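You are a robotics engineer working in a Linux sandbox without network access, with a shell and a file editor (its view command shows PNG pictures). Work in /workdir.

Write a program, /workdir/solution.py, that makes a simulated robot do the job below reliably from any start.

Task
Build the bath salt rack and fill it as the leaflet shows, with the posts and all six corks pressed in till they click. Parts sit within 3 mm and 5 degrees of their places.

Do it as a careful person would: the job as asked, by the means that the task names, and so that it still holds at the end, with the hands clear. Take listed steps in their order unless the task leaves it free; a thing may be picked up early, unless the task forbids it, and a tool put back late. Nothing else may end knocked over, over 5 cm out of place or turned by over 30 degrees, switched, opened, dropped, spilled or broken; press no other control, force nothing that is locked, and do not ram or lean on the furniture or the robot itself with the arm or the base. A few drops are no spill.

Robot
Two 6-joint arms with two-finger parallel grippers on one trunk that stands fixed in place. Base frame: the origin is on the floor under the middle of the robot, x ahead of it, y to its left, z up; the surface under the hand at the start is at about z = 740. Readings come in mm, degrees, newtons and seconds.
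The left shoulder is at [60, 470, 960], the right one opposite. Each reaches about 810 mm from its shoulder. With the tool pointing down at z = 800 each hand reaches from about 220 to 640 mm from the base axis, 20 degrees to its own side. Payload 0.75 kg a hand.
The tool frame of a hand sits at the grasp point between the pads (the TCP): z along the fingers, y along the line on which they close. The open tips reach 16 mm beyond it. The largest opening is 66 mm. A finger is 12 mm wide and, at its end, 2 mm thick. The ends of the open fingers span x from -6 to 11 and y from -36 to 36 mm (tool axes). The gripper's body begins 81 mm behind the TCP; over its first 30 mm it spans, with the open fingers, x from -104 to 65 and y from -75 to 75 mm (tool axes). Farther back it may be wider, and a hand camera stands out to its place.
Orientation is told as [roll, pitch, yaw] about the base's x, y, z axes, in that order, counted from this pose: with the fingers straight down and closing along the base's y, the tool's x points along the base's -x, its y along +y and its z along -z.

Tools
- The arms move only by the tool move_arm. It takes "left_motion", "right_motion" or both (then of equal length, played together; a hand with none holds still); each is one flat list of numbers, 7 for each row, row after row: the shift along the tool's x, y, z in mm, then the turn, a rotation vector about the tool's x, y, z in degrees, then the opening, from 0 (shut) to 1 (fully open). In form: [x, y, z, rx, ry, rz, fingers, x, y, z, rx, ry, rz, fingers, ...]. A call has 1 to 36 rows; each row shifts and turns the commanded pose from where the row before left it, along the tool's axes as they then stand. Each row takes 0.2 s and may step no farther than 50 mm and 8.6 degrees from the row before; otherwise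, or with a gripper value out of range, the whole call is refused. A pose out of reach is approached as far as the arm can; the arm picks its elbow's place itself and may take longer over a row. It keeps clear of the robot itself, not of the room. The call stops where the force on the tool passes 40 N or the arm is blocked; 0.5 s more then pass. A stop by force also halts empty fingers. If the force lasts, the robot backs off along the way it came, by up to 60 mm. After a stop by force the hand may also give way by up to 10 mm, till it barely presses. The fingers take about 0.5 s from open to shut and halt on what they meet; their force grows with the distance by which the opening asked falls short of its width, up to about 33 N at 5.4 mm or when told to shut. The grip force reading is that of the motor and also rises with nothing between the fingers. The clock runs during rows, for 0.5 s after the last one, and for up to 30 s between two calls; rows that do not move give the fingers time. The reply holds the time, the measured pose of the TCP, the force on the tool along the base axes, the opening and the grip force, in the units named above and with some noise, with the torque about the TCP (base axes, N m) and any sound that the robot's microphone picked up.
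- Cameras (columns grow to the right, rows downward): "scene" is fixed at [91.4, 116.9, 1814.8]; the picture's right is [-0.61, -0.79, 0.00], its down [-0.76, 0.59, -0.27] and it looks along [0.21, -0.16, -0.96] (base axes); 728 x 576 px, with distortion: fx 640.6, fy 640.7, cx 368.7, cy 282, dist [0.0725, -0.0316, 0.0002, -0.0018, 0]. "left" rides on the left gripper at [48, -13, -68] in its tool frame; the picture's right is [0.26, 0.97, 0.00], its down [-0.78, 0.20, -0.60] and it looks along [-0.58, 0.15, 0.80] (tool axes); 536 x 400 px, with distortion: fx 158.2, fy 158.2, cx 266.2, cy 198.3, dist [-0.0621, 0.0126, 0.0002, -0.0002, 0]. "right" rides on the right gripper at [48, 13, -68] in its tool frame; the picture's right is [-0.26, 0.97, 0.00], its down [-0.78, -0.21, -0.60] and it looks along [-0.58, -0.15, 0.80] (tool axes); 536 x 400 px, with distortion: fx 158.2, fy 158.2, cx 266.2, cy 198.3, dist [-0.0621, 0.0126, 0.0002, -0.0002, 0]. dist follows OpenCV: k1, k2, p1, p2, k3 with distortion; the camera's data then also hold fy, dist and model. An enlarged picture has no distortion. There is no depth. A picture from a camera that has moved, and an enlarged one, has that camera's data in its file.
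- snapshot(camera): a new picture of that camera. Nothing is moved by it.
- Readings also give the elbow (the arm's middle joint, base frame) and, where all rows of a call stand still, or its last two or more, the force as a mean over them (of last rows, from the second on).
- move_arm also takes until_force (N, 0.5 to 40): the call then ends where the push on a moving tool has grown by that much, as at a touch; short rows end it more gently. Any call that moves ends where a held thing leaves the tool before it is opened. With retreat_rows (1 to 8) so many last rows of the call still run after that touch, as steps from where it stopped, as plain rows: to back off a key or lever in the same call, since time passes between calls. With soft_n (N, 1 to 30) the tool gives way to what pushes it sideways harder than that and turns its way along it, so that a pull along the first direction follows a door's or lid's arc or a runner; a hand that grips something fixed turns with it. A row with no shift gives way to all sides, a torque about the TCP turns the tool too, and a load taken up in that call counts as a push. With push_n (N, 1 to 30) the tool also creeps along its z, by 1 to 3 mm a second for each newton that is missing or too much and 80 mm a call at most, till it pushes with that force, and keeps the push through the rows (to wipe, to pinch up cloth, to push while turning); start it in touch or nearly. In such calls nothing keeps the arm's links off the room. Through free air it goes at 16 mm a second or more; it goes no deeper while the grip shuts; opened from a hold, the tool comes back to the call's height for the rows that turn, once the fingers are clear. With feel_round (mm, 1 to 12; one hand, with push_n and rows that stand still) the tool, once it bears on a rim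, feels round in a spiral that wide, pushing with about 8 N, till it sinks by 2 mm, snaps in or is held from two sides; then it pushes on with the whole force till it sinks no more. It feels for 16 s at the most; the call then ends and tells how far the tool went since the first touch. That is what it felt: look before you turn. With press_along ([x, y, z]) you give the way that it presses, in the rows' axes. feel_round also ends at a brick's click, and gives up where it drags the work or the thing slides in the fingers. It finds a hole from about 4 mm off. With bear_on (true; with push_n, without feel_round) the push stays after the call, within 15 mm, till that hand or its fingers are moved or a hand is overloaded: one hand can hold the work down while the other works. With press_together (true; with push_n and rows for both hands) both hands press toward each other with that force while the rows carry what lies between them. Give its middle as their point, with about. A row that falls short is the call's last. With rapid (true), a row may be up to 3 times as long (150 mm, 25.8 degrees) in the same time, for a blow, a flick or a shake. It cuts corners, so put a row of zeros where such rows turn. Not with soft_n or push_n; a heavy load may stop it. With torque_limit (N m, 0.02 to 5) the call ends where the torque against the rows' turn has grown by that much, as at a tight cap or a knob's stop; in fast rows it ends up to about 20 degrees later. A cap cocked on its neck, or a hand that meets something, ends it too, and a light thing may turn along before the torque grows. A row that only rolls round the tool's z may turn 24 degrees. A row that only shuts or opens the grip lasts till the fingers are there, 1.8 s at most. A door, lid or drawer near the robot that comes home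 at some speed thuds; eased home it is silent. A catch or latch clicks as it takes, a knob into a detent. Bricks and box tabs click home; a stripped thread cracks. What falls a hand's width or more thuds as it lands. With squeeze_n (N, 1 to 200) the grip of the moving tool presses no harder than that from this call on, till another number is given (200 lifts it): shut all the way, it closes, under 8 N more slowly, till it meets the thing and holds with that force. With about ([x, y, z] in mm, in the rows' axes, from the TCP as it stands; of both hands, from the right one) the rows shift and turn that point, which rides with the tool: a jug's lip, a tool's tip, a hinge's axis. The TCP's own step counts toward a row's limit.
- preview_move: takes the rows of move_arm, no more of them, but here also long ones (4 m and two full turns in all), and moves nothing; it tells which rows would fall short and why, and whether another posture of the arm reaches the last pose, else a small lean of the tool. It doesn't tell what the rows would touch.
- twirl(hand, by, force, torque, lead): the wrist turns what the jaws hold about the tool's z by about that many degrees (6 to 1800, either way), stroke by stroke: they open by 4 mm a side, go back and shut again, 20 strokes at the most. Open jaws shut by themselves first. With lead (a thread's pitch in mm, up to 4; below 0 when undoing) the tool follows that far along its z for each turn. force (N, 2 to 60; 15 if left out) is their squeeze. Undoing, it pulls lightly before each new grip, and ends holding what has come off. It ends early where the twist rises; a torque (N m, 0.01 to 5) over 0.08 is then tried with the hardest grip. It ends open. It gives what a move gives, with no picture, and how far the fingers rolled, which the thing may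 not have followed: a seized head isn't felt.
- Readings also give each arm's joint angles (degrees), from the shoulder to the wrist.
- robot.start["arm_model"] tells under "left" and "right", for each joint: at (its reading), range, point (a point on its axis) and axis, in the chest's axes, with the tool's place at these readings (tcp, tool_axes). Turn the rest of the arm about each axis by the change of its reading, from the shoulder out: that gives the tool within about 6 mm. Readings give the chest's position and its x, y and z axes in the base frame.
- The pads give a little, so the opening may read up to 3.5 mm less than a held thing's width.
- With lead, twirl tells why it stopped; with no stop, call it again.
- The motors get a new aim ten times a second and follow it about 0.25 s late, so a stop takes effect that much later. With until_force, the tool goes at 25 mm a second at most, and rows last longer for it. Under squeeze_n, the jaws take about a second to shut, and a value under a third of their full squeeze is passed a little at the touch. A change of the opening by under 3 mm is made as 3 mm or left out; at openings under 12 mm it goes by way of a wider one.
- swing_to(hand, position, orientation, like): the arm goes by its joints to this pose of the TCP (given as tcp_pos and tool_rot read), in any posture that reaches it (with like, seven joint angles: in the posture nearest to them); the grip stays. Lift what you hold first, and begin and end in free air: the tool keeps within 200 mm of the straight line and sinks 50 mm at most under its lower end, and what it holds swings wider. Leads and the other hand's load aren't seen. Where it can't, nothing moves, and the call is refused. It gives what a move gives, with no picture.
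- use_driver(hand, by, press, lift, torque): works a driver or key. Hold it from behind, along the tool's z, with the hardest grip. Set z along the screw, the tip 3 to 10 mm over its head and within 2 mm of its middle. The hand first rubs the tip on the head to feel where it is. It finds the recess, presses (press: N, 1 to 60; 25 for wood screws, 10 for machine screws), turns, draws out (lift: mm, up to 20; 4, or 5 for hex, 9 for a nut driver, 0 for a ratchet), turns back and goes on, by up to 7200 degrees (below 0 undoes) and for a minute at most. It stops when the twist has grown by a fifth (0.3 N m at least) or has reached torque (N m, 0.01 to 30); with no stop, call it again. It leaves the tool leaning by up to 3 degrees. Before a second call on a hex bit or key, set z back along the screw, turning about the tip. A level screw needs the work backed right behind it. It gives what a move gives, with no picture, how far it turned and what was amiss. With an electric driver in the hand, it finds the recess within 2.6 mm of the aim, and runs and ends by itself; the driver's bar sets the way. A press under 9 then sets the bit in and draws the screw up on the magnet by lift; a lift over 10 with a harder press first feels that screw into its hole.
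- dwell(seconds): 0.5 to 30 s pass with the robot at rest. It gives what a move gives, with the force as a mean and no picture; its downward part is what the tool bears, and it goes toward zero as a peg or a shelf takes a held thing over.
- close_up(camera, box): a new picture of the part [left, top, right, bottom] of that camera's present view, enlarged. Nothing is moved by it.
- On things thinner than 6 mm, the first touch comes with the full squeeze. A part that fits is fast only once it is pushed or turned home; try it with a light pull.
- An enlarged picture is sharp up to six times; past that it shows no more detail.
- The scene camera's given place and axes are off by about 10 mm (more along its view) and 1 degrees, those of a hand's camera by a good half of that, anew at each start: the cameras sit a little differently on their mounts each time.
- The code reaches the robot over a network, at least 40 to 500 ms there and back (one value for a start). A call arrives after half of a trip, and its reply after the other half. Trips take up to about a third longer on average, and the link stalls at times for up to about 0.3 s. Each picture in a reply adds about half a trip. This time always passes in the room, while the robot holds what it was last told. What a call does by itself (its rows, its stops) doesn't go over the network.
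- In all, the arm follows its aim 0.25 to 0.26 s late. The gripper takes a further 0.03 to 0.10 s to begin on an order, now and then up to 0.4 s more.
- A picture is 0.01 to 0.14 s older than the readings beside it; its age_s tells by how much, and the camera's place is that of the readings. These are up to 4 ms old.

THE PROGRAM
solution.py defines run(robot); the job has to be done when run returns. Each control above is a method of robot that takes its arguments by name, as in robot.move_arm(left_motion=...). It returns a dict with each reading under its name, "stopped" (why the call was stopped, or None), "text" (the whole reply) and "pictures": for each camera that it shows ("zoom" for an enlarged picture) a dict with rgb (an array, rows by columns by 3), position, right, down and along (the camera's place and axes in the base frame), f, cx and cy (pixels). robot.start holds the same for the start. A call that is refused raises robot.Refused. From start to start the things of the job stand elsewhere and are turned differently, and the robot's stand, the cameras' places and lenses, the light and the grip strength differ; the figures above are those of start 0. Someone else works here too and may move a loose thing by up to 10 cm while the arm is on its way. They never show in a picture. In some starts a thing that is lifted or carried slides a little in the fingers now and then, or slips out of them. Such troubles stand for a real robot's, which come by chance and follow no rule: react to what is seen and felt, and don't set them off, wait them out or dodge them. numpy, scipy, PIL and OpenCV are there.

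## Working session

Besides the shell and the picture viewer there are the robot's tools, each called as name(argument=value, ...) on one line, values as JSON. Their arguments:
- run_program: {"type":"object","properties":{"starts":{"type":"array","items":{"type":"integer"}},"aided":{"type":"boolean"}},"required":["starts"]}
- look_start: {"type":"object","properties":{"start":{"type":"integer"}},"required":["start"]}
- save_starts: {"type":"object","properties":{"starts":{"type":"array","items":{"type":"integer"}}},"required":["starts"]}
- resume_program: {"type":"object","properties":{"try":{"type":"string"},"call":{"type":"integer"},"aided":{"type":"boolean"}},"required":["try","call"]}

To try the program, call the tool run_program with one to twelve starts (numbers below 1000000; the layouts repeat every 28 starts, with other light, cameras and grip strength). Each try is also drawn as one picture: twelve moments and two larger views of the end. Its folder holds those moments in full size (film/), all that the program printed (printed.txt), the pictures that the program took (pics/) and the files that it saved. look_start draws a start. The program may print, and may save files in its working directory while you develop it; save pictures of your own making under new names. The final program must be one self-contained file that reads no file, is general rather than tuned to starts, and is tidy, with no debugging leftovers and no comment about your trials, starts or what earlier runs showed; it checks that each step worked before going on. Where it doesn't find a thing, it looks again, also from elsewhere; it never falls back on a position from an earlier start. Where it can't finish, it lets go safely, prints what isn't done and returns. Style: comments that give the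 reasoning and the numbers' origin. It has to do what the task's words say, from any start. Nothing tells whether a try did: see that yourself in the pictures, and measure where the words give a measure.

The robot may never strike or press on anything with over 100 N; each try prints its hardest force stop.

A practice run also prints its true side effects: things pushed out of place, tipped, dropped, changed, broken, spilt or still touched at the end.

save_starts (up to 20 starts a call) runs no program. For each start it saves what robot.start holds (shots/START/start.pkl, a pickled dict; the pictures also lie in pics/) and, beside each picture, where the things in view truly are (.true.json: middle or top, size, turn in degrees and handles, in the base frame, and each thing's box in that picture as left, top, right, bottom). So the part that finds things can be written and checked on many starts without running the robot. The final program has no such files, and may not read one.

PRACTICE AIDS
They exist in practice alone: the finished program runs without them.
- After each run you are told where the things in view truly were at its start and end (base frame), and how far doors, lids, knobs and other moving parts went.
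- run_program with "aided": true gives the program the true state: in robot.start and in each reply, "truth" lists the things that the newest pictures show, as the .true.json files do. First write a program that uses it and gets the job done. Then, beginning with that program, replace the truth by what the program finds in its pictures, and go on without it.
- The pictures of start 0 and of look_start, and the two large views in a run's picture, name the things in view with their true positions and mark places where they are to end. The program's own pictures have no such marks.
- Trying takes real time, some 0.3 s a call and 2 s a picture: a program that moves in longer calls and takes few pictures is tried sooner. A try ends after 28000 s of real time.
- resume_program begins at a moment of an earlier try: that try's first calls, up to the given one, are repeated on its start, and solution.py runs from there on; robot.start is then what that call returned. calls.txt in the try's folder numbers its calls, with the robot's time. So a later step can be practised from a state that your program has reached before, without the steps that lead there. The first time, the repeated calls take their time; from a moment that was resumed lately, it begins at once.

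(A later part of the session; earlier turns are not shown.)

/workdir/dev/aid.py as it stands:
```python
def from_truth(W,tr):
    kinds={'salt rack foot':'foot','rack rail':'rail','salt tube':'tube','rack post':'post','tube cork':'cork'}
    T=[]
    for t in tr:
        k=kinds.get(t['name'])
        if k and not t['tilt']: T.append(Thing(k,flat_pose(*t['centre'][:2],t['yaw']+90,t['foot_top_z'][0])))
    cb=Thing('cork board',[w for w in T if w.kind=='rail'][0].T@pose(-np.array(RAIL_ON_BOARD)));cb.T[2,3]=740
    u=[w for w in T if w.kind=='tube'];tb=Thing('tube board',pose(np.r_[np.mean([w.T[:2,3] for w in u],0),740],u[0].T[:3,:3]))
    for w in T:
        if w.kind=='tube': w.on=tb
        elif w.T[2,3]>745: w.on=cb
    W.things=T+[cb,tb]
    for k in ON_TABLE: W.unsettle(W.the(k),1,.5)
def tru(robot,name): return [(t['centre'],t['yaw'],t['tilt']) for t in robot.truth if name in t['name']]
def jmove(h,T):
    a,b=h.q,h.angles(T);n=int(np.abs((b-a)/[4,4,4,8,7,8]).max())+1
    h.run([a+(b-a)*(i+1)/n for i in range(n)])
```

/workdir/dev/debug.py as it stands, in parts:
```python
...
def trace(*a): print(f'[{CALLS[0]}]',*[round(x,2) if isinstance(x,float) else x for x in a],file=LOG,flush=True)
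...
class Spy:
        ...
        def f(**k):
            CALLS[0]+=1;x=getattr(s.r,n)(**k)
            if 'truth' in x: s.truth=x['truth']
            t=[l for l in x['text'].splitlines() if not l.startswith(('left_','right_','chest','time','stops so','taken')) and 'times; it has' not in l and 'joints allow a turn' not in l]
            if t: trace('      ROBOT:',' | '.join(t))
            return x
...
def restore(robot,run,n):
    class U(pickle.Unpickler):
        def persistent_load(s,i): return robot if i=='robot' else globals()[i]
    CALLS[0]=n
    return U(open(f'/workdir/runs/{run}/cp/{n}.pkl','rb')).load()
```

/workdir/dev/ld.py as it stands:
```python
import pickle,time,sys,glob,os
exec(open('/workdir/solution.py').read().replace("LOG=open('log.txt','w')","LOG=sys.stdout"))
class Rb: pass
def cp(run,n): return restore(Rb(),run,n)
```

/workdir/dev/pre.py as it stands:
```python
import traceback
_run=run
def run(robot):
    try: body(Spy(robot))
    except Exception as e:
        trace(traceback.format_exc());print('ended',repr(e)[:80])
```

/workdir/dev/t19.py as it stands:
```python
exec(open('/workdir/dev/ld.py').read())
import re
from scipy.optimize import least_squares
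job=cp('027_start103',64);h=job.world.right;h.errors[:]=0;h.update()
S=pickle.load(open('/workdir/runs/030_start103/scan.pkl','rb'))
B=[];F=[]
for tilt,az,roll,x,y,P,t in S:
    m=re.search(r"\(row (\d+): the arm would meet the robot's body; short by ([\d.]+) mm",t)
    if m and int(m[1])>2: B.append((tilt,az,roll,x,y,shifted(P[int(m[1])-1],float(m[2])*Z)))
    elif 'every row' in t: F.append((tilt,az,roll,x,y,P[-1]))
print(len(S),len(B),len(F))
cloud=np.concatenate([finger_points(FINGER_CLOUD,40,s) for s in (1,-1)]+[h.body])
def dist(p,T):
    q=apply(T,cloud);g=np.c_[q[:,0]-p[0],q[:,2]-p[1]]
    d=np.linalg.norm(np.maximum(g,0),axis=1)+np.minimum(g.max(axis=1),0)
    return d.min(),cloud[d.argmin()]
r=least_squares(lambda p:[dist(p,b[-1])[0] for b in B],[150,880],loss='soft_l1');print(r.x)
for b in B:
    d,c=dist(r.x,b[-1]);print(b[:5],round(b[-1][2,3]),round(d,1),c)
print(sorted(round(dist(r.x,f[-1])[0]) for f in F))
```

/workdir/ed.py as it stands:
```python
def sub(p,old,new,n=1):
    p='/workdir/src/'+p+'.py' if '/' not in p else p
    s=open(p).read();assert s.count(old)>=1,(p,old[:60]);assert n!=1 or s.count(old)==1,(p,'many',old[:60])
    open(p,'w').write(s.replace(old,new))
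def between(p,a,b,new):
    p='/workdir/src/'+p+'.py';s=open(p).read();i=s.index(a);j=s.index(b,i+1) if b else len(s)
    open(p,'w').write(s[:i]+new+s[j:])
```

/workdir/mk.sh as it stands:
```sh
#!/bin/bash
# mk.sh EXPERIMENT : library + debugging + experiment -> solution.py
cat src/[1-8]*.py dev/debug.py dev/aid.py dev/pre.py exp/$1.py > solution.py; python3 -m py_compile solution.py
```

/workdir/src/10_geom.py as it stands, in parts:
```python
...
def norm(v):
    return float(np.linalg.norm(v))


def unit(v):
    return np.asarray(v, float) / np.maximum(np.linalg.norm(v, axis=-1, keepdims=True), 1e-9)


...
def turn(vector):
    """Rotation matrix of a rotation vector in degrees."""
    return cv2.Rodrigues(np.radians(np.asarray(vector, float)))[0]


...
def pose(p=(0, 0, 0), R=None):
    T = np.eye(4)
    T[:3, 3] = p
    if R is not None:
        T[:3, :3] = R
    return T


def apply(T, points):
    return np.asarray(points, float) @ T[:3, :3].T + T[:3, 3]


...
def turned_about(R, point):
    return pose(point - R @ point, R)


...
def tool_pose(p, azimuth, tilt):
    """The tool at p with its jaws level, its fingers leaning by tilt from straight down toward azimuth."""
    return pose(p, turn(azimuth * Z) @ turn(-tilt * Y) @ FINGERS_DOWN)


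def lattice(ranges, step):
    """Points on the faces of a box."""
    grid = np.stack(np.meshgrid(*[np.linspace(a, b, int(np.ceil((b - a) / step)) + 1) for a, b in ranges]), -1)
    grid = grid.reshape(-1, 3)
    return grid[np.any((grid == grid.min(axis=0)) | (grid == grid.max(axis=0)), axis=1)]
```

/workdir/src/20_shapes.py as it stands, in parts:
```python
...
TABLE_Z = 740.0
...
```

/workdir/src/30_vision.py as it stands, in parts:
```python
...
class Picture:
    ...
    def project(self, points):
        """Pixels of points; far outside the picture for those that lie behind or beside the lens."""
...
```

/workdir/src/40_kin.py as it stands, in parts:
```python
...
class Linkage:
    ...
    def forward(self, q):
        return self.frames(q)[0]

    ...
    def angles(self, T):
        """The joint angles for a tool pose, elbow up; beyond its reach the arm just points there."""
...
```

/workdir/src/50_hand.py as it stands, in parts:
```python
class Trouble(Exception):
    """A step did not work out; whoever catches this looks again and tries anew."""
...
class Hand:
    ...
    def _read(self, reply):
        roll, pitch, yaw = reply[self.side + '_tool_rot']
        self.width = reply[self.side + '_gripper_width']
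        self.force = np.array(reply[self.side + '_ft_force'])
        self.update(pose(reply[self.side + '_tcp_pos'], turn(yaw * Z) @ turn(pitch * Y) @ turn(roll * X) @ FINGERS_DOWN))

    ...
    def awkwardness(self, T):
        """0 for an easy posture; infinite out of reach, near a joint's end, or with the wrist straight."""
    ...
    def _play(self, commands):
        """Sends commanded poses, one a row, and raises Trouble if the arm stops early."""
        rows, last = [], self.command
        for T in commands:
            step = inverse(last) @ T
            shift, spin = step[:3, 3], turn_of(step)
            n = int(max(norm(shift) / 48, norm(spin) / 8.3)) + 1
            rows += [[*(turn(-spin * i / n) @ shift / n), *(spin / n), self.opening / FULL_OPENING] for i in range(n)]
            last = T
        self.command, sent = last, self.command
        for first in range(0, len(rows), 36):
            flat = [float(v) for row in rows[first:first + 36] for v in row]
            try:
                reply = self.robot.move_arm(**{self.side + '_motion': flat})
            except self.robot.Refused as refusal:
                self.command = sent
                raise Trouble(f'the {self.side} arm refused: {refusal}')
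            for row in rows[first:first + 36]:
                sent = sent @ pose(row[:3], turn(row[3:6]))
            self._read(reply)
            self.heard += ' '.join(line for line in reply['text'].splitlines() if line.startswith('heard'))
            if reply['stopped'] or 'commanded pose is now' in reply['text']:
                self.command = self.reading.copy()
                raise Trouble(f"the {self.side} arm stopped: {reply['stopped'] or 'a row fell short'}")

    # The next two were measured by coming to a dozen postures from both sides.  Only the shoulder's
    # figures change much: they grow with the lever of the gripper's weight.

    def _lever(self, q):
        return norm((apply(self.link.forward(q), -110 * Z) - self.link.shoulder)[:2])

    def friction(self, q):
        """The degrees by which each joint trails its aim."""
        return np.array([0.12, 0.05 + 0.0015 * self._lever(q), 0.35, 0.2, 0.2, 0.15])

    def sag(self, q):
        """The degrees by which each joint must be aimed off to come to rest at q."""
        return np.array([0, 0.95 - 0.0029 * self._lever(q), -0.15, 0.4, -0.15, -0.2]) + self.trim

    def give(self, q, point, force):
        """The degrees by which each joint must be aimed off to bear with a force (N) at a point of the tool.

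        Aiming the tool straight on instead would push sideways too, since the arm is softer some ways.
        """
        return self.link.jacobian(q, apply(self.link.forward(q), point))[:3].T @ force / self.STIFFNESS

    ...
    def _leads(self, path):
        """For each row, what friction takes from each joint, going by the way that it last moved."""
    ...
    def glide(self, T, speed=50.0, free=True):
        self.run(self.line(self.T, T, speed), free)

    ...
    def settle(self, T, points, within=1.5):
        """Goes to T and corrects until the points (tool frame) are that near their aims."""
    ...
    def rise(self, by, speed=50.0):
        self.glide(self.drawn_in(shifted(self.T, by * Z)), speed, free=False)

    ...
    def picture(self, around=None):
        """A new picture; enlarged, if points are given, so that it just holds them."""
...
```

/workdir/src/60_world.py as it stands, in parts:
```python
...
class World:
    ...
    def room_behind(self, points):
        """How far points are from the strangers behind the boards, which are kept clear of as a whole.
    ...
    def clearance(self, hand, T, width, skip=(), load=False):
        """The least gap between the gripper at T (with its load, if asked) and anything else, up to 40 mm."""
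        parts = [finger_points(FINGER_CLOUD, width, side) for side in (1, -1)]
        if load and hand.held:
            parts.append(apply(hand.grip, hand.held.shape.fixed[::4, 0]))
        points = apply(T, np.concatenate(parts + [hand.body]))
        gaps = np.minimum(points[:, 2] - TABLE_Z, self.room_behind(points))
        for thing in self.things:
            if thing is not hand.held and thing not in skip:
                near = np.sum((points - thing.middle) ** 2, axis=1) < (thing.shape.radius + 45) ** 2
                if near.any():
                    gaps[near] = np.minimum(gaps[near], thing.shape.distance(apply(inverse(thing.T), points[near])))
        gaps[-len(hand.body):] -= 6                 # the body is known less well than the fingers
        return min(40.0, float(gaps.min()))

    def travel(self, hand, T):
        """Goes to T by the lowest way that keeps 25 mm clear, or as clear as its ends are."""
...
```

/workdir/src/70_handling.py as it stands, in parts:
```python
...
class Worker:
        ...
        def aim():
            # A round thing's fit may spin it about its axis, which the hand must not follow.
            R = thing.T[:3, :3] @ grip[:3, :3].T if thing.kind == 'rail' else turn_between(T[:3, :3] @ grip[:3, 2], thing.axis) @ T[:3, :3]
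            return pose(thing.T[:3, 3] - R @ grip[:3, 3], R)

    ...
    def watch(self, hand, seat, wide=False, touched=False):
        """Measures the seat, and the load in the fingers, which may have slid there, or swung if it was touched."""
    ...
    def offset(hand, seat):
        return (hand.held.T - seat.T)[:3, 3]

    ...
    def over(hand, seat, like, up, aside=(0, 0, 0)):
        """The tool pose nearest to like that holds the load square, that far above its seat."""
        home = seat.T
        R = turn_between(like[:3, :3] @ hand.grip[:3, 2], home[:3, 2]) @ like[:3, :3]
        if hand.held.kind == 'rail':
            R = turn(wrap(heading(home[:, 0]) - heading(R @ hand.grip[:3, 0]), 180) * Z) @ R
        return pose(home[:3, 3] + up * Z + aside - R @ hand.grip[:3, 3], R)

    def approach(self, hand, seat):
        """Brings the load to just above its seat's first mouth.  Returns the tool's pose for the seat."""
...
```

```bash
cd /workdir && ./L 027_start88 500 600 150 | grep -vE "locate|rival|CHECKP|refine tube|refine .* tube" | head -120
```

```text
[500]  travel right [328.9  -7.6 912.6] 0.0 (40, 80) 26 [62.7 25.4 85.  -7.7 49.3 24.5] 14.49
[503]   refine cork 0.81 98 [ 1.  -0.2 -0.2  0.  -0.6 -0. ] [0.3 0.2 0.3 0.7 0.6 0.5]
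[503]   at [ 4.9 -3.6 28.1] [-0.8 -0.2 57.3] grip [ 1.6 -1.2 22. ]
[504]     settle [-1.1  1.2  3.2] [ 0.4  0.  -0.1] [ 0.2 -0.3  0.8 -0.2 -0.2  0.2]
[505]   refine cork 0.76 51 [ 0.1 -0.1 -0.1  0.1  0.2 -0. ] [0.2 0.2 0.3 0.6 0.5 0.5]
[505]   at [ 0.8 -1.2 16.9] [ 0.2  0.6 57.3] grip [ 1.7 -1.3 22.1]
[506]     settle [-0.9  1.6  1.3] [ 0.  -0.1  0.2] [ 0.2 -0.3  0.7 -0.2 -0.1  0.2]
[507]     settle [-0.8 -0.3 -0.3] [-0.1 -0.1 -0.4] [ 0.3 -0.4  0.7 -0.5 -0.1  0.7]
[508]   enter 0 1.56 0.47 0.64 10.3
[509]   enter 1 -2.61 -0.34 0.43 10.8
[510]   enter 2 -3.37 0.44 0.43 9.3
[511]   enter 3 -1.67 -1.06 0.49 9.8
[512]   enter 4 2.07 -0.91 0.73 12.0
[514]   refine cork 0.82 49 [ 0.2  0.   0.2 -0.1  2.3  0. ] [0.3 0.2 0.3 0.5 0.5 0.5]
[514]   at [-1.8 -2.2 18.8] [ 1.5  1.8 57.3] grip [ 1.8 -1.4 21.9]
[515]     settle [-0.5  1.5  1.4] [0.4 0.3 0.2] [ 0.3 -0.4  0.7 -0.2 -0.1  0.4]
[516]     settle [-1.3  2.1  0.7] [ 0.4 -0.2 -0.1] [ 0.5 -0.4  0.7 -0.4 -0.3  0.8]
[517]     settle [ 2.5 -4.1 -1.4] [-0.   0.1 -0.2] [ 0.2 -0.5  1.  -0.3 -0.5  0.7]
[518]     settle [0.4 1.  2.5] [0.1 0.  0. ] [ 0.2 -0.6  0.8 -0.2 -0.3  0.5]
[519]     settle [ 0.8  0.8 -0.2] [-0.  -0.1  0.1] [ 0.2 -0.5  0.7 -0.2 -0.3  0.4]
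[520]   enter 5 -0.36 0.0 1.08 10.0
[521]   enter 6 -1.56 -0.76 0.79 10.7
[522]   enter 7 -2.41 0.7 1.01 10.1
[523]   enter 8 -1.88 -1.28 0.99 10.2
[524]   enter 9 1.0 -0.75 1.19 11.0
[525]   enter 10 1.39 -1.31 0.97 10.2
[526]   enter 11 1.41 0.29 0.81 11.1
[527] TROUBLE the cork does not find its hole
[528]  travel right [328.4  -8.7 912.7] 0.0 (0, 0) 6 [ 58.9  24.   87.8   5.7  45.2 -10.9] 7.84
[531]   refine cork 0.73 102 [ 0.1 -0.   0.  -0.2  2.   0. ] [0.2 0.3 0.3 0.6 0.6 0.5]
[531]   at [-0.5 -1.  31.4] [ 0.3  1.7 57.3] grip [ 1.9 -1.5 21.9]
[532]     settle [-2.   1.5  0.3] [0.1 0.2 0.1] [ 0.3 -0.4  0.7 -0.1 -0.3  0.3]
[533]   refine cork 0.77 53 [-0.2  0.   0.2 -0.1  0.3  0. ] [0.2 0.3 0.3 0.6 0.5 0.5]
[533]   at [ 1.3 -2.4 20.2] [-0.1  0.4 57.3] grip [ 1.8 -1.4 21.6]
[534]     settle [-0.5  0.8  0.6] [-0.   0.1  0.2] [ 0.3 -0.4  0.6  0.1 -0.1  0.1]
[535]   enter 0 0.26 -0.23 1.31 9.4
[536]   enter 1 0.08 -0.9 1.15 12.5
[537]   enter 2 -0.89 0.62 1.03 9.6
[538]   enter 3 -0.74 -0.82 0.85 11.5
[539]   enter 4 0.35 0.9 1.23 10.6
[541]   refine cork 0.72 53 [0.  0.  0.1 0.  0.1 0. ] [0.2 0.3 0.3 0.6 0.5 0.5]
[541]   at [ 0.3 -1.6 21.4] [-0.1  0.  57.3] grip [ 1.8 -1.4 21.6]
[542]     settle [-0.4 -0.4  1.5] [-0.   0.1 -0.3] [ 0.3 -0.5  0.6 -0.  -0.   0.4]
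[543]   enter 5 -0.14 -0.37 0.99 8.7
[544]   enter 6 -2.58 -0.22 0.98 7.4
[545]   enter 7 -2.52 0.39 0.99 10.0
[546]   enter 8 -3.26 -0.75 0.77 6.5
[547]   enter 9 2.48 -0.41 1.07 9.4
[548]   enter 10 2.19 -0.84 1.27 10.0
[549]   enter 11 1.3 0.48 0.97 10.8
[550] TROUBLE the cork does not find its hole
[551]  travel right [330.1  -9.5 912.4] 0.0 (0, 0) 5 [ 54.2  25.9  85.5  21.1  50.1 -48.4] 7.09
[554]   refine cork 0.62 101 [ 0.2  0.  -0.1  0.   0.8  0. ] [0.2 0.4 0.3 0.4 0.5 0.5]
[554]   refine cork 0.62 101 [ 0.3  0.  -0.2  0.   0.8  0. ] [0.2 0.4 0.3 0.4 0.5 0.5]
[554]   at [-0.7  0.2 31.8] [ 0.   0.7 57.3] grip [ 2.1 -1.5 21.8]
[555]     settle [ 1.6  1.1 -0.4] [0.2 0.  0.2] [ 0.2 -0.3  0.5  0.  -0.1  0.2]
[556]   refine cork 0.63 52 [ 0.1 -0.1  0.   0.2 -0.3 -0. ] [0.1 0.4 0.3 0.4 0.5 0.5]
[556]   at [-1.9 -1.5 20.4] [ 0.2 -0.1 57.3] grip [ 2.1 -1.6 21.7]
[557]     settle [-0.5  0.6  0.7] [0.1 0.  0.1] [ 0.2 -0.3  0.4  0.1 -0.1  0.2]
[558]   enter 0 -0.08 -0.46 0.03 11.1
[559]   enter 1 -0.72 -0.18 -0.07 9.8
[560]   enter 2 0.21 0.42 0.23 10.3
[561]   enter 3 -1.85 -1.22 -0.06 9.3
[562]   enter 4 1.87 -0.84 0.09 10.3
[564]   refine cork 0.7 53 [ 0.1  0.1  0.   0.2 -0.1  0. ] [0.1 0.4 0.3 0.5 0.5 0.5]
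[564]   at [-0.3 -0.7 19.6] [ 0.2  0.1 57.3] grip [ 2.2 -1.6 21.7]
[565]     settle [-0.7  0.   0.7] [-0.1 -0.1 -0.1] [ 0.3 -0.4  0.5 -0.  -0.1  0.3]
[566]   enter 5 -0.33 -0.57 0.08 10.0
[567]   enter 6 -2.42 -0.16 0.12 9.7
[568]   enter 7 -1.96 0.69 0.18 9.4
[569]   enter 8 -2.63 -2.77 -0.11 9.2
[570]   enter 9 2.72 -1.56 0.78 10.9
[571]   enter 10 2.88 -1.32 0.59 10.7
[572]   enter 11 1.37 0.25 0.1 10.2
[573] TROUBLE the cork does not find its hole
[574]  travel right [331.5 -10.1 912.5] 0.0 (0, 40) 9 [ 51.3  31.   76.7  26.7  63.3 -76. ] 8.05
[577]   refine cork 0.71 103 [-0.2 -0.1  0.2  0.   1.  -0. ] [0.2 0.3 0.3 0.5 0.5 0.5]
[577]   at [-0.2 -0.7 32.9] [-0.4  0.5 57.3] grip [ 1.9 -1.5 21.5]
[578]     settle [-0.3  0.2 -1.7] [-0.   0.1 -0. ] [ 0.3 -0.2  0.6 -0.1 -0.2  0.4]
[579]   refine cork 0.59 51 [ 0.3  0.  -0.2  0.  -0.3  0. ] [0.2 0.4 0.3 0.6 0.6 0.5]
[579]   refine cork 0.59 51 [ 0.3  0.  -0.2  0.  -0.3  0. ] [0.2 0.4 0.3 0.6 0.6 0.5]
[579]   at [-0.2 -0.9 21.8] [-0.  -0.2 57.3] grip [ 2.2 -1.7 21.7]
[580]     settle [-0.2 -0.3  1. ] [ 0.3 -0.   0.3] [ 0.3 -0.3  0.6  0.1 -0.2  0.1]
[581]   enter 0 0.64 -0.18 -0.14 11.9
[582]   enter 1 -1.82 -0.87 -0.33 11.3
[583]   enter 2 -1.25 -0.31 -0.05 11.4
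[584]   enter 3 -1.64 -0.97 -0.36 10.4
[585]   enter 4 1.61 -0.43 0.14 11.6
[587]   refine cork 0.66 53 [-0.3  0.1  0.2  0.2  0.6  0. ] [0.2 0.4 0.3 0.6 0.6 0.5]
[587]   at [ 0.  -1.5 19.2] [-0.1  0.7 57.3] grip [ 2.  -1.5 21.4]
[588]     settle [ 1.1  0.1 -0.5] [-0.1  0.1 -0.1] [ 0.2 -0.2  0.5  0.1 -0.2  0.2]
[589]   enter 5 -0.02 -2.2 0.17 11.1
[590]   enter 6 -1.75 -1.43 0.29 10.5
[591]   enter 7 -2.13 2.49 0.15 9.8
[592]   enter 8 -3.09 -1.77 -0.02 10.9
[593]   enter 9 1.75 -1.0 0.32 11.0
[594]   enter 10 1.85 -2.23 0.03 8.6
[595]   enter 11 2.0 -0.16 0.16 11.6
[596] TROUBLE the cork does not find its hole
[597]  travel right [332.9  -9.7 912.2] 0.0 (0, 40) 10 [ 50.1  38.9  63.2  27.8  79.3 -97.6] 8.18
[600]   refine cork 0.76 100 [-0.1 -0.   0.2 -0.   0.6 -0. ] [0.3 0.3 0.3 0.5 0.6 0.5]
[600]   at [ 2.5  0.7 32.7] [-0.5  0.2 57.3] grip [ 1.9 -1.4 21.2]
```

```bash
cd /workdir; ls exp; ls runs/027_start88/cp runs/027_start96/cp runs/027_start99/cp | tr '\n' ' '
```

```text
beam.py
e1.py
e10.py
e11.py
e12.py
e13.py
e14.py
e15.py
e16.py
e17.py
e2.py
e20.py
e3.py
e4.py
e5.py
e6.py
e7.py
e8.py
e9.py
full.py
runs/027_start88/cp: 113.pkl 148.pkl 177.pkl 213.pkl 242.pkl 274.pkl 302.pkl 32.pkl 329.pkl 370.pkl 399.pkl 427.pkl 459.pkl 489.pkl 527.pkl 550.pkl 573.pkl 596.pkl 630.pkl 670.pkl 705.pkl 738.pkl 773.pkl 797.pkl 82.pkl  runs/027_start96/cp: 106.pkl 138.pkl 158.pkl 182.pkl 217.pkl 242.pkl 271.pkl 301.pkl 32.pkl 329.pkl 359.pkl 392.pkl 422.pkl 445.pkl 468.pkl 495.pkl 513.pkl 548.pkl 573.pkl 581.pkl 594.pkl 627.pkl 632.pkl 672.pkl 696.pkl 72.pkl 730.pkl 765.pkl 788.pkl 811.pkl  runs/027_start99/cp: 118.pkl 145.pkl 168.pkl 199.pkl 232.pkl 266.pkl 297.pkl 32.pkl 325.pkl 352.pkl 392.pkl 414.pkl 449.pkl 478.pkl 519.pkl 556.pkl 589.pkl 612.pkl 639.pkl 662.pkl 697.pkl 72.pkl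 734.pkl 762.pkl 793.pkl 822.pkl 
```

```bash
cd /workdir
cat > /tmp/e3.py <<'EOF'
import sys; sys.path.insert(0,'/workdir')
from ed import *
sub('50_hand','''                raise Trouble(f"the {self.side} arm stopped: {reply['stopped'] or 'a row fell short'}")
''','''                raise Trouble(f"the {self.side} arm stopped: {reply['stopped'] or 'a row fell short'}")
            if 'out of reach' in reply['text']:
                self._anchor(reply)
                raise Trouble(f'the {self.side} arm fell short')

    def _anchor(self, reply):
        """After a row has fallen short nothing tells where the command stands, so it is set to the reading."""
        self.command = self.reading.copy()
        try:
            self._read(self.robot.swing_to(hand=self.side, position=reply[self.side + '_tcp_pos'],
                                           orientation=reply[self.side + '_tool_rot'], like=reply[self.side + '_joint angles']))
        except self.robot.Refused:
            self.command = self.link.forward(self.q + self.sag(self.q))
''')
sub('60_world','''        gaps = np.minimum(points[:, 2] - TABLE_Z, self.room_behind(points))
''','''        gaps = np.min([points[:, 2] - TABLE_Z, self.room_behind(points), trunk_gap(points)], axis=0)
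''')
open('/workdir/src/40_kin.py','a').write('''def trunk_gap(points):
    """How far points are from the beam that bears the arms, and from their bases; sized by preview_move's answers."""
    beam = points[:, [0, 2]] - (156, 872)
    base = np.c_[np.hypot(points[:, 0] - 60, np.abs(points[:, 1]) - 470) - 85, points[:, 2] - 1020]
    return np.min([np.linalg.norm(np.maximum(g, 0), axis=1) + np.minimum(g.max(axis=1), 0) for g in (beam, base)], axis=0)


''')
EOF
python3 /tmp/e3.py; ./mk.sh full; cat >> dev/t19.py <<'EOF'
print('model',sorted(round(trunk_gap(apply(b[-1],cloud)).min()) for b in B))
print([(b[:5],round(trunk_gap(apply(b[-1],cloud)).min())) for b in B if trunk_gap(apply(b[-1],cloud)).min()>5])
print('free',sorted(round(trunk_gap(apply(f[-1],cloud)).min()) for f in F))
EOF
python3 dev/t19.py | tail -3 | cut -c1-700
cat > exp/ent.py <<'EOF'
RUN,N='027_start88',527
def body(robot):
    job=restore(robot,RUN,N);W=job.world;w=job.worker;hand=W.right
    W.elbow_room=None;w.failures=[]
    seat=next(s for n,s in sorted(job.seats.items(),key=lambda kv:-kv[1].T[1,3]) if s.tube and not s.done)
    rng=np.random.default_rng(1);mouth=seat.mouths[0]
    out=unit((seat.T[:3,3]-hand.link.shoulder)*(1,1,0));side=np.cross(Z,out)
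    def at(up,aside,lean):
        T=w.over(hand,seat,like,mouth+up,aside)
        return turned_about(turn(-lean*side),apply(T,hand.grip[:3,3]))@T
    def stroke(rows):
        path=[hand.angles(at(*r[:3])) for r in rows]
        hand.aim([q+lead+hand.give(q,hand.grip[:3,3],-r[3]*Z) for q,lead,r in zip(path,hand._leads(path),rows)])
        o=w.offset(hand,seat);return np.array([o@out,o@side,o[2]-mouth])
    for rep in range(5):
        like=w.approach(hand,seat)
        for name,L,a,b,F,L2 in STRATS:
            e=rng.uniform(-1,1)*side
            hand.settle(at(5,a*out+e,L),hand.grip[:3,3])
            r=[stroke([(2,a*out+e,L,0),(0,a*out+e,L,0),(-1.5,a*out+e,L,F),(-1.5,a*out+e,L,F)])]
            if r[-1][2]>-2.5 and a!=b: r.append(stroke([(-1.5,(a+(b-a)*s)*out+e,L,F) for s in (.2,.4,.6,.8,1)]))
            if r[-1][2]>-3 and L2!=L: r.append(stroke([(-2.5,b*(1-s/2)*out+e,L+(L2-L)*s,F) for s in (.25,.5,.75,1)]))
            trace('TRY',name,round(float(e@side),1),*r,'IN' if r[-1][2]<-3 else '')
            hand.glide(w.over(hand,seat,like,mouth+8),25,free=False)
            w.watch(hand,seat,touched=True)
        hand.rise(10)
STRATS=[('peck8',8,1.5,1.5,3,8),('drag8',8,2.5,-4,1.5,8),('drag8s',8,2.5,-4,1.5,0),('drag14',14,2.5,-4,1.5,3),('peck14',14,2,2,2,3),('drag14h',14,2.5,-5,3,3)]
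EOF
./mk.sh ent
```

```text
model [-56, -56, -49, -46, -35, -35, -35, -33, -31, -28, -27, -27, -26, -26, -26, -25, -23, -23, -23, -22, -22, -21, -21, -19, -19, -19, -18, -18, -17, -17, -16, -15, -15, -14, -13, -13, -12, -11, -11, -11, -10, -10, -10, -10, -10, -10, -9, -8, -8, -8, -8, -7, -6, -6, -6, -6, -5, -5, -3, -3, -1, -1, 0, 2, 2, 3, 4, 4, 5, 6]
[((0, 0, 0, 230, -150), 6), ((25, -50, 0, 230, -150), 5)]
free [-3, -3, -3, -3, 0, 4, 4, 14, 14, 17, 17, 19, 22, 22, 23, 26, 27, 27, 27, 27, 29, 33, 36, 37, 37, 59, 59, 64, 67, 74, 87, 87, 89, 93, 96]
```

resume_program(try="027_start88", call=527)

```text
start 88: the program ran to its end; ended at 1328 s after 188 calls; force stops 0; side effects: salt cork4 is still touched; picture: runs/031_start88/film.png
truly, at the start (base frame, mm): salt rack foot middle [446.0, -1.0, 750.0], turned -83.0 degrees; rack rail middle [487.0, -305.0, 764.0], turned -90.0 degrees; salt tube middle [458.0, 298.0, 802.0], turned -91.0 degrees; salt tube middle [366.0, 220.0, 802.0], turned -91.0 degrees; salt tube middle [370.0, 380.0, 802.0], turned -91.0 degrees; salt tube middle [456.0, 218.0, 802.0], turned -91.0 degrees; salt tube middle [368.0, 300.0, 802.0], turned -91.0 degrees; salt tube middle [460.0, 378.0, 802.0], turned -91.0 degrees; rack post middle [350.0, -395.0, 792.0], turned -90.0 degrees; rack post middle [410.0, -395.0, 792.0], turned -90.0 degrees; tube cork middle [306.0, -201.0, 752.0], turned 3.0 degrees; tube cork middle [357.0, -143.0, 753.0], turned 179.0 degrees; tube cork middle [350.0, -325.0, 762.0], turned -90.0 degrees; tube cork middle [410.0, -205.0, 762.0], turned -90.0 degrees; tube cork middle [304.0, -311.0, 752.0], turned -29.0 degrees; tube cork middle [410.0, -325.0, 762.0], turned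 -90.0 degrees
truly, at the end (base frame, mm): salt rack foot middle [325.0, -25.0, 750.0], turned -91.0 degrees; rack rail middle [325.0, -25.0, 820.0], turned -91.0 degrees; salt tube middle [327.0, 66.0, 808.0], turned 164.0 degrees; salt tube middle [325.0, 29.0, 807.0], turned -176.0 degrees; salt tube middle [326.0, -6.0, 808.0], turned 160.0 degrees; salt tube middle [324.0, -42.0, 807.0], turned 169.0 degrees; salt tube middle [324.0, -79.0, 807.0], turned -166.0 degrees; salt tube middle [323.0, -115.0, 807.0], turned 161.0 degrees; rack post middle [327.0, 95.0, 791.0], turned -129.0 degrees; rack post middle [323.0, -145.0, 791.0], turned -60.0 degrees; tube cork middle [327.0, 66.0, 864.0], turned -13.0 degrees; tube cork middle [351.0, -506.0, 752.0], turned -110.0 degrees; tube cork middle [349.0, -325.0, 762.0], turned -90.0 degrees; tube cork middle [325.0, 29.0, 864.0], turned -25.0 degrees; tube cork middle [320.0, -6.0, 893.0], turned -139.0 degrees; tube cork middle [409.0, -325.0, 762.0], turned -90.0 degrees
```

```bash
cd /workdir && grep -E "TRY|ROBOT|Error|Trouble" runs/031_start88/log.txt | sort -s -k3,3 | cut -c1-150
```

```text
[551] TRY drag14 0.9 [3.7 2.3 1.1] [-3.8  0.8 -1.1] [-3.8  0.5 -4. ] IN
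[584] TRY drag14 -0.9 [-0.3 -1.5 -2.7] [-3.7 -0.3 -3.6] IN
[627] TRY drag14 -0.1 [ 1.2 -1.8 -3.2] IN
[667] TRY drag14 -0.4 [ 1.1 -0.7 -4.9] IN
[699] TRY drag14 -0.4 [ 2.2 -2.2 -3.1] IN
[561] TRY drag14h -0.2 [-0.6 -1.6 -5.7] IN
[592] TRY drag14h 0.1 [-1.1 -1.2 -5.9] IN
[641] TRY drag14h -0.2 [ 0.8 -1.5 -4.2] IN
[675] TRY drag14h 1.0 [ 0.  -0.9 -6.2] IN
[712] TRY drag14h 0.9 [ 0.7  0.3 -7.6] IN
[541] TRY drag8 0.9 [ 0.8  0.1 -4.4] IN
[575] TRY drag8 -0.2 [ 1.5 -0.6 -4.5] IN
[610] TRY drag8 0.6 [4.2 1.2 0.3] [-3.2  0.5  0.2] 
[655] TRY drag8 -0.5 [ 0.9 -0.4 -2.8] 
[690] TRY drag8 0.4 [ 0.3 -0.2 -4.6] IN
[545] TRY drag8s -0.7 [ 1.2 -0.3 -3.3] IN
[579] TRY drag8s 0.1 [ 1.5  0.6 -3.5] IN
[618] TRY drag8s -0.4 [ 1.3 -0.2 -3.8] IN
[660] TRY drag8s 0.5 [ 1.6 -0.4 -2.8] [-4.   1.7 -3.2] IN
[694] TRY drag8s 0.1 [ 1.3 -0.4 -4.1] IN
[555] TRY peck14 -0.4 [ 0.  -1.1 -6.2] IN
[588] TRY peck14 0.5 [-1.1 -0.1 -5.5] IN
[636] TRY peck14 -0.7 [ 0.8 -0.7 -1.3] [-0.5  0.1 -3.7] IN
[671] TRY peck14 -0.0 [-0.6 -2.7 -4.4] IN
[708] TRY peck14 -0.7 [-0.3 -1.7 -5.3] IN
[535] TRY peck8 0.0 [-1.9 -0.5 -5.5] IN
[571] TRY peck8 0.7 [-2.5 -0.3 -5.2] IN
[602] TRY peck8 -0.3 [2.  0.7 0.8] 
[651] TRY peck8 -0.6 [-0.9 -1.  -5.5] IN
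[685] TRY peck8 0.9 [-1.2  1.3 -6.6] IN
```

```bash
cd /workdir && python3 - <<'EOF'
s=open('exp/ent.py').read()
s=s.replace("RUN,N='027_start88',527","")
s=s.replace("job=restore(robot,RUN,N)","RUN,N=pick(robot);job=restore(robot,RUN,N)")
s=s.replace("e=rng.uniform(-1,1)*side","e=rng.uniform(-1.5,1.5)*side+rng.uniform(-1.5,1.5)*out")
s=s.replace("round(float(e@side),1),","np.array([e@out,e@side]),")
s=s.replace("for rep in range(5)","for rep in range(7)")
s=s[:s.index('STRATS=')]+'''STRATS=[('drag14',14,2.2,-4,2,3),('drag10',10,2.2,-4,2,2),('drag17',17,2.5,-4,2,3)]
def pick(robot):
    best=[]
    for run,n in (('027_start96',445),('027_start99',612),('027_start85',391)):
        j=restore(robot,run,n);best.append((norm(j.world.right.reading[:3,3]-robot.start['right_tcp_pos']),run,n))
    return min(best)[1:]
'''
open('exp/ent.py','w').write(s)
EOF
./mk.sh ent
```

```text
(no output)
```

resume_program(try="027_start96", call=445)

```text
start 96: the program ran to its end; ended at 970 s after 41 calls; force stops 0; side effects: salt cork5 is still touched; picture: runs/032_start96/film.png
truly, at the start (base frame, mm): salt rack foot middle [554.0, 38.0, 750.0], turned -94.0 degrees; rack rail middle [587.0, -255.0, 764.0], turned -90.0 degrees; salt tube middle [565.0, 335.0, 802.0], turned -90.0 degrees; salt tube middle [475.0, 255.0, 802.0], turned -90.0 degrees; salt tube middle [475.0, 415.0, 802.0], turned -90.0 degrees; salt tube middle [565.0, 255.0, 802.0], turned -90.0 degrees; salt tube middle [475.0, 335.0, 802.0], turned -90.0 degrees; salt tube middle [565.0, 415.0, 802.0], turned -90.0 degrees; rack post middle [450.0, -345.0, 792.0], turned -90.0 degrees; rack post middle [510.0, -345.0, 792.0], turned -90.0 degrees; tube cork middle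 [510.0, -155.0, 762.0], turned 93.0 degrees; tube cork middle [481.0, -259.0, 761.0], turned -107.0 degrees; tube cork middle [409.0, -328.0, 752.0], turned 164.0 degrees; tube cork middle [466.0, -105.0, 752.0], turned -118.0 degrees; tube cork middle [510.0, -215.0, 762.0], turned -90.0 degrees; tube cork middle [409.0, -188.0, 752.0], turned 171.0 degrees
truly, at the end (base frame, mm): salt rack foot middle [418.0, 22.0, 750.0], turned -88.0 degrees; rack rail middle [417.0, 23.0, 820.0], turned -88.0 degrees; salt tube middle [415.0, 113.0, 807.0], turned -164.0 degrees; salt tube middle [415.0, 78.0, 808.0], turned -164.0 degrees; salt tube middle [417.0, 40.0, 807.0], turned 152.0 degrees; salt tube middle [418.0, 5.0, 807.0], turned -163.0 degrees; salt tube middle [419.0, -31.0, 807.0], turned 171.0 degrees; salt tube middle [420.0, -68.0, 807.0], turned -88.0 degrees; rack post middle [414.0, 142.0, 791.0], turned -145.0 degrees; rack post middle [421.0, -98.0, 791.0], turned -57.0 degrees; tube cork middle [415.0, 113.0, 864.0], turned 58.0 degrees; tube cork middle [479.0, -260.0, 761.0], turned -107.0 degrees; tube cork middle [408.0, -328.0, 752.0], turned 164.0 degrees; tube cork middle [451.0, -452.0, 752.0], turned -119.0 degrees; tube cork middle [507.0, -216.0, 762.0], turned -90.0 degrees; tube cork middle [407.0, 75.0, 876.0], turned -107.0 degrees
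ended Trouble('the right hand rests on something')
```

resume_program(try="027_start85", call=391)

```text
start 85: the program ran to its end; ended at 1069 s after 180 calls; force stops 0; side effects: salt cork1 is still touched; picture: runs/033_start85/film.png
truly, at the start (base frame, mm): salt rack foot middle [421.0, -59.0, 750.0], turned -91.0 degrees; rack rail middle [437.0, -355.0, 764.0], turned -90.0 degrees; salt tube middle [400.0, 253.0, 802.0], turned -89.0 degrees; salt tube middle [311.0, 171.0, 802.0], turned -89.0 degrees; salt tube middle [308.0, 331.0, 802.0], turned -89.0 degrees; salt tube middle [401.0, 173.0, 802.0], turned -89.0 degrees; salt tube middle [310.0, 251.0, 802.0], turned -89.0 degrees; salt tube middle [398.0, 333.0, 802.0], turned -89.0 degrees; rack post middle [300.0, -445.0, 792.0], turned -90.0 degrees; rack post middle [360.0, -445.0, 792.0], turned -90.0 degrees; tube cork middle [257.0, -419.0, 752.0], turned 53.0 degrees; tube cork middle [255.0, -343.0, 752.0], turned -15.0 degrees; tube cork middle [300.0, -375.0, 762.0], turned -90.0 degrees; tube cork middle [256.0, -233.0, 752.0], turned 64.0 degrees; tube cork middle [335.0, -191.0, 752.0], turned 21.0 degrees; tube cork middle [360.0, -375.0, 762.0], turned -90.0 degrees
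truly, at the end (base frame, mm): salt rack foot middle [277.0, -54.0, 750.0], turned -89.0 degrees; rack rail middle [277.0, -54.0, 820.0], turned -89.0 degrees; salt tube middle [276.0, 37.0, 807.0], turned 163.0 degrees; salt tube middle [277.0, 1.0, 808.0], turned 165.0 degrees; salt tube middle [276.0, -36.0, 808.0], turned 157.0 degrees; salt tube middle [277.0, -71.0, 807.0], turned 169.0 degrees; salt tube middle [277.0, -108.0, 807.0], turned -174.0 degrees; salt tube middle [277.0, -144.0, 807.0], turned -84.0 degrees; rack post middle [276.0, 66.0, 791.0], turned 61.0 degrees; rack post middle [278.0, -174.0, 791.0], turned -176.0 degrees; tube cork middle [257.0, -419.0, 752.0], turned 53.0 degrees; tube cork middle [279.0, -4.0, 891.0], turned -29.0 degrees; tube cork middle [276.0, 37.0, 864.0], turned -26.0 degrees; tube cork middle [303.0, -552.0, 752.0], turned 47.0 degrees; tube cork middle [359.0, -375.0, 762.0], turned -90.0 degrees; salt tube board middle [355.0, 252.0, 757.0], turned -89.0 degrees
```

```bash
cd /workdir; for r in runs/032* runs/033*; do echo $r; grep -E "TRY|ROBOT|Error|Trouble" $r/log.txt | sort -s -k3,3 | cut -c1-130; done
```

```text
runs/032_start96
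[457] TRY drag10 [ 1.3 -1.1] [ 1.1 -0.9 -6.5] IN
[480] TRY drag10 [-1.4  0.1] [1.  2.2 2.6] [-5.   1.9  2.5] [-3.7  1.5  1.5] 
[452] TRY drag14 [1.4 0. ] [ 0.4 -0.1 -6.5] IN
[472] TRY drag14 [-0.3  1. ] [-1.   1.  -6.4] IN
[461] TRY drag17 [-0.2 -0.6] [-0.9  0.5 -5.2] IN
<run_path>.Trouble: the right hand rests on something
    raise Trouble(f'the {self.side} hand rests on something')
runs/033_start85
[407] TRY drag10 [ 1.3 -1.1] [ 1.7 -0.3 -3.6] IN
[431] TRY drag10 [-1.4  0.1] [0.6 0.9 0.8] [-4.8  0.6  0.7] [-3.1  0.6 -0.8] 
[464] TRY drag10 [-0.1 -0.6] [ 1.  -1.3  0.1] [-4.  -1.6  0.4] [-3.5 -2.3 -1.2] 
[489] TRY drag10 [-0.7  0.8] [ 2.8  0.2 -0.2] [-4.2  0.8 -0.2] [-4.1  0.6 -1.3] 
[516] TRY drag10 [-0.7  0.1] [ 0.9 -0.5  0.2] [-4.  -0.6  0.4] [-4.4 -1.3 -1. ] 
[540] TRY drag10 [0.8 0.4] [2.2 0.4 0.1] [-2.9 -0.7  0. ] [-2.7 -0.4 -1.2] 
[564] TRY drag10 [-1.3 -0.1] [ 1.2 -0.5  0.4] [-4.4 -1.7  0.6] [-4.1 -2.4 -0.6] 
[400] TRY drag14 [1.4 0. ] [ 0.5 -0.4 -4.4] IN
[425] TRY drag14 [-0.3  1. ] [ 0.4 -0.6 -5.8] IN
[458] TRY drag14 [ 0.9 -0.5] [ 2.3 -1.8  0.8] [-2.7 -2.1  1. ] [-2.9 -3.2 -1. ] 
[483] TRY drag14 [-0.7 -0.9] [ 1.  -0.8  0.3] [-4.2 -1.6  0.1] [-3.7 -1.4 -1.6] 
[509] TRY drag14 [0.7 1.4] [ 1.4 -0.4 -2.5] [-2.9  0.7 -1.2] [-3.6  1.1 -5.5] IN
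[534] TRY drag14 [-1.2  0. ] [ 0.8 -1.   0.6] [-4.4 -1.2  0.7] [-3.9 -1.5 -1.1] 
[558] TRY drag14 [ 0.1 -1.4] [ 2.1 -2.8  1.1] [-2.9 -3.8  1.1] [-2.2 -4.1 -0.6] 
[412] TRY drag17 [-0.2 -0.6] [ 0.8 -2.9 -4. ] IN
[440] TRY drag17 [0.1 0.8] [ 1.8  1.6 -2.6] [-3.1  4.  -5.3] IN
[470] TRY drag17 [-0.3 -1.1] [ 1.7 -1.8  1. ] [-4.7 -2.5  1.2] [-2.7 -2.8 -1. ] 
[495] TRY drag17 [ 1.4 -0. ] [ 4.  -1.1  0.5] [-2.  -0.4  0.8] [-0.6 -1.9 -1. ] 
[522] TRY drag17 [ 1.4 -1. ] [ 2.8 -1.6  0.7] [-2.9 -1.8  1.2] [-2.4 -3.2 -0.9] 
[546] TRY drag17 [1.3 0.3] [ 3.7 -1.1  0.5] [-2.7 -0.6  0.8] [-2.7 -1.6 -1. ] 
[568] TRY drag17 [1.1 0.4] [ 0.9 -0.5 -4.6] IN
```

```bash
cd /workdir && python3 - <<'EOF'
s=open('exp/ent.py').read()
s=s.replace("""        o=w.offset(hand,seat);return""","""        shot()
        o=w.offset(hand,seat);return""")
s=s.replace("    for rep in range(7):","""    L_=W.left;P=apply(seat.T,(0,0,14))
    opts=[]
    for a in range(-80,-20,10):
        for t in range(45,75,5):
            eye=P-215*tool_pose(P,a,t+12)[:3,2];T=tool_pose(eye,a,t)@pose(-L_.mount[:3,3])
            if W.clearance(L_,T,66)>15: opts.append((L_.awkwardness(T)-t/15+a/30,a,t,T))
    c,a,t,T=min(opts,key=lambda o:o[0]);trace('left',c,a,t);W.travel(L_,T)
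    def shot():
        im=[]
        for h in (L_,hand):
            p=h.picture(P+lattice([(-15,15)]*3,40));c=p.project(P).astype(int);k=int(p.focal[0]*26/norm(p.eye-P))
            im.append(cv2.resize(cv2.getRectSubPix(p.rgb.astype(np.uint8)[...,::-1].copy(),(2*k,2*k),(float(c[0]),float(c[1]))),(250,250),interpolation=cv2.INTER_CUBIC))
        cv2.imwrite(f'shot_{CALLS[0]:04d}.png',np.vstack(im))
    for rep in range(3):""")
s=s.replace("            r=[stroke(","            shot()\n            r=[stroke(")
s=s.replace("STRATS=[('drag14',14,2.2,-4,2,3),('drag10',10,2.2,-4,2,2),('drag17',17,2.5,-4,2,3)]","STRATS=[('drag14',14,2.2,-4,2,3),('drag17',17,2.5,-4,2,3)]")
open('exp/ent2.py','w').write(s)
EOF
./mk.sh ent2
```

```text
(no output)
```

resume_program(try="027_start85", call=391)

```text
start 85: the program ran to its end; ended at 890 s after 95 calls; force stops 0; side effects: salt cork1 is still touched; picture: runs/034_start85/film.png
truly, at the start (base frame, mm): salt rack foot middle [421.0, -59.0, 750.0], turned -91.0 degrees; rack rail middle [437.0, -355.0, 764.0], turned -90.0 degrees; salt tube middle [400.0, 253.0, 802.0], turned -89.0 degrees; salt tube middle [311.0, 171.0, 802.0], turned -89.0 degrees; salt tube middle [308.0, 331.0, 802.0], turned -89.0 degrees; salt tube middle [401.0, 173.0, 802.0], turned -89.0 degrees; salt tube middle [310.0, 251.0, 802.0], turned -89.0 degrees; salt tube middle [398.0, 333.0, 802.0], turned -89.0 degrees; rack post middle [300.0, -445.0, 792.0], turned -90.0 degrees; rack post middle [360.0, -445.0, 792.0], turned -90.0 degrees; tube cork middle [257.0, -419.0, 752.0], turned 53.0 degrees; tube cork middle [255.0, -343.0, 752.0], turned -15.0 degrees; tube cork middle [300.0, -375.0, 762.0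], turned -90.0 degrees; tube cork middle [256.0, -233.0, 752.0], turned 64.0 degrees; tube cork middle [335.0, -191.0, 752.0], turned 21.0 degrees; tube cork middle [360.0, -375.0, 762.0], turned -90.0 degrees
truly, at the end (base frame, mm): salt rack foot middle [277.0, -53.0, 750.0], turned -89.0 degrees; rack rail middle [277.0, -54.0, 820.0], turned -89.0 degrees; salt tube middle [277.0, 38.0, 807.0], turned 163.0 degrees; salt tube middle [278.0, 2.0, 808.0], turned 165.0 degrees; salt tube middle [277.0, -35.0, 807.0], turned 157.0 degrees; salt tube middle [277.0, -71.0, 807.0], turned 169.0 degrees; salt tube middle [277.0, -107.0, 807.0], turned -174.0 degrees; salt tube middle [278.0, -143.0, 807.0], turned -84.0 degrees; rack post middle [276.0, 67.0, 791.0], turned 61.0 degrees; rack post middle [278.0, -173.0, 791.0], turned -176.0 degrees; tube cork middle [257.0, -419.0, 752.0], turned 53.0 degrees; tube cork middle [277.0, -3.0, 892.0], turned -34.0 degrees; tube cork middle [277.0, 38.0, 864.0], turned -27.0 degrees; tube cork middle [303.0, -552.0, 752.0], turned 47.0 degrees; salt tube board middle [355.0, 252.0, 757.0], turned -89.0 degrees; leaflet middle [582.0, -60.0, 873.0], turned -90.0 degrees
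```

```bash
cd /workdir && grep -E "TRY|ROBOT|Error|Trouble|left" runs/034*/log.txt | cut -c1-130; ls runs/034*/shot* | wc -l; python3 - <<'EOF'
import cv2,glob,numpy as np
F=sorted(glob.glob('/workdir/runs/034*/shot*'))[:18]
I=[cv2.putText(cv2.imread(f),f[-8:-4],(3,16),0,0.6,(0,255,255),2) for f in F]
while len(I)%6: I.append(I[0]*0)
cv2.imwrite('/tmp/m.png',np.vstack([np.hstack(I[i:i+6]) for i in range(0,len(I),6)]))
EOF
```

```text
[391] left -5.14 -80 65
[391]  travel left [258.6 127.4 925.7] 0.0 (0, 0) 17 [ -44.8    1.2  144.8 -125.8   39.7  151.8] None
[404] TRY drag14 [1.4 0. ] [-0.4 -1.6 -4.7] IN
[416] TRY drag17 [ 1.3 -1.1] [ 1.8 -0.  -5.4] IN
[441] TRY drag14 [-0.2 -0.6] [ 0.9 -0.7 -0.1] [-3.8 -1.1  0.2] [-3.8 -2.4 -1.1] 
[455] TRY drag17 [-0.3  1. ] [ 2.7 -1.8  0.2] [-4.9 -0.1  0.5] [-4.9 -0.2 -1.5] 
[475] TRY drag14 [-1.4  0.1] [ 1.1 -1.   0.1] [-5.4 -0.4 -0. ] [-4.5 -1.2 -1.5] 
[483] TRY drag17 [0.1 0.8] [-1.1  0.2 -5.7] IN
18
```

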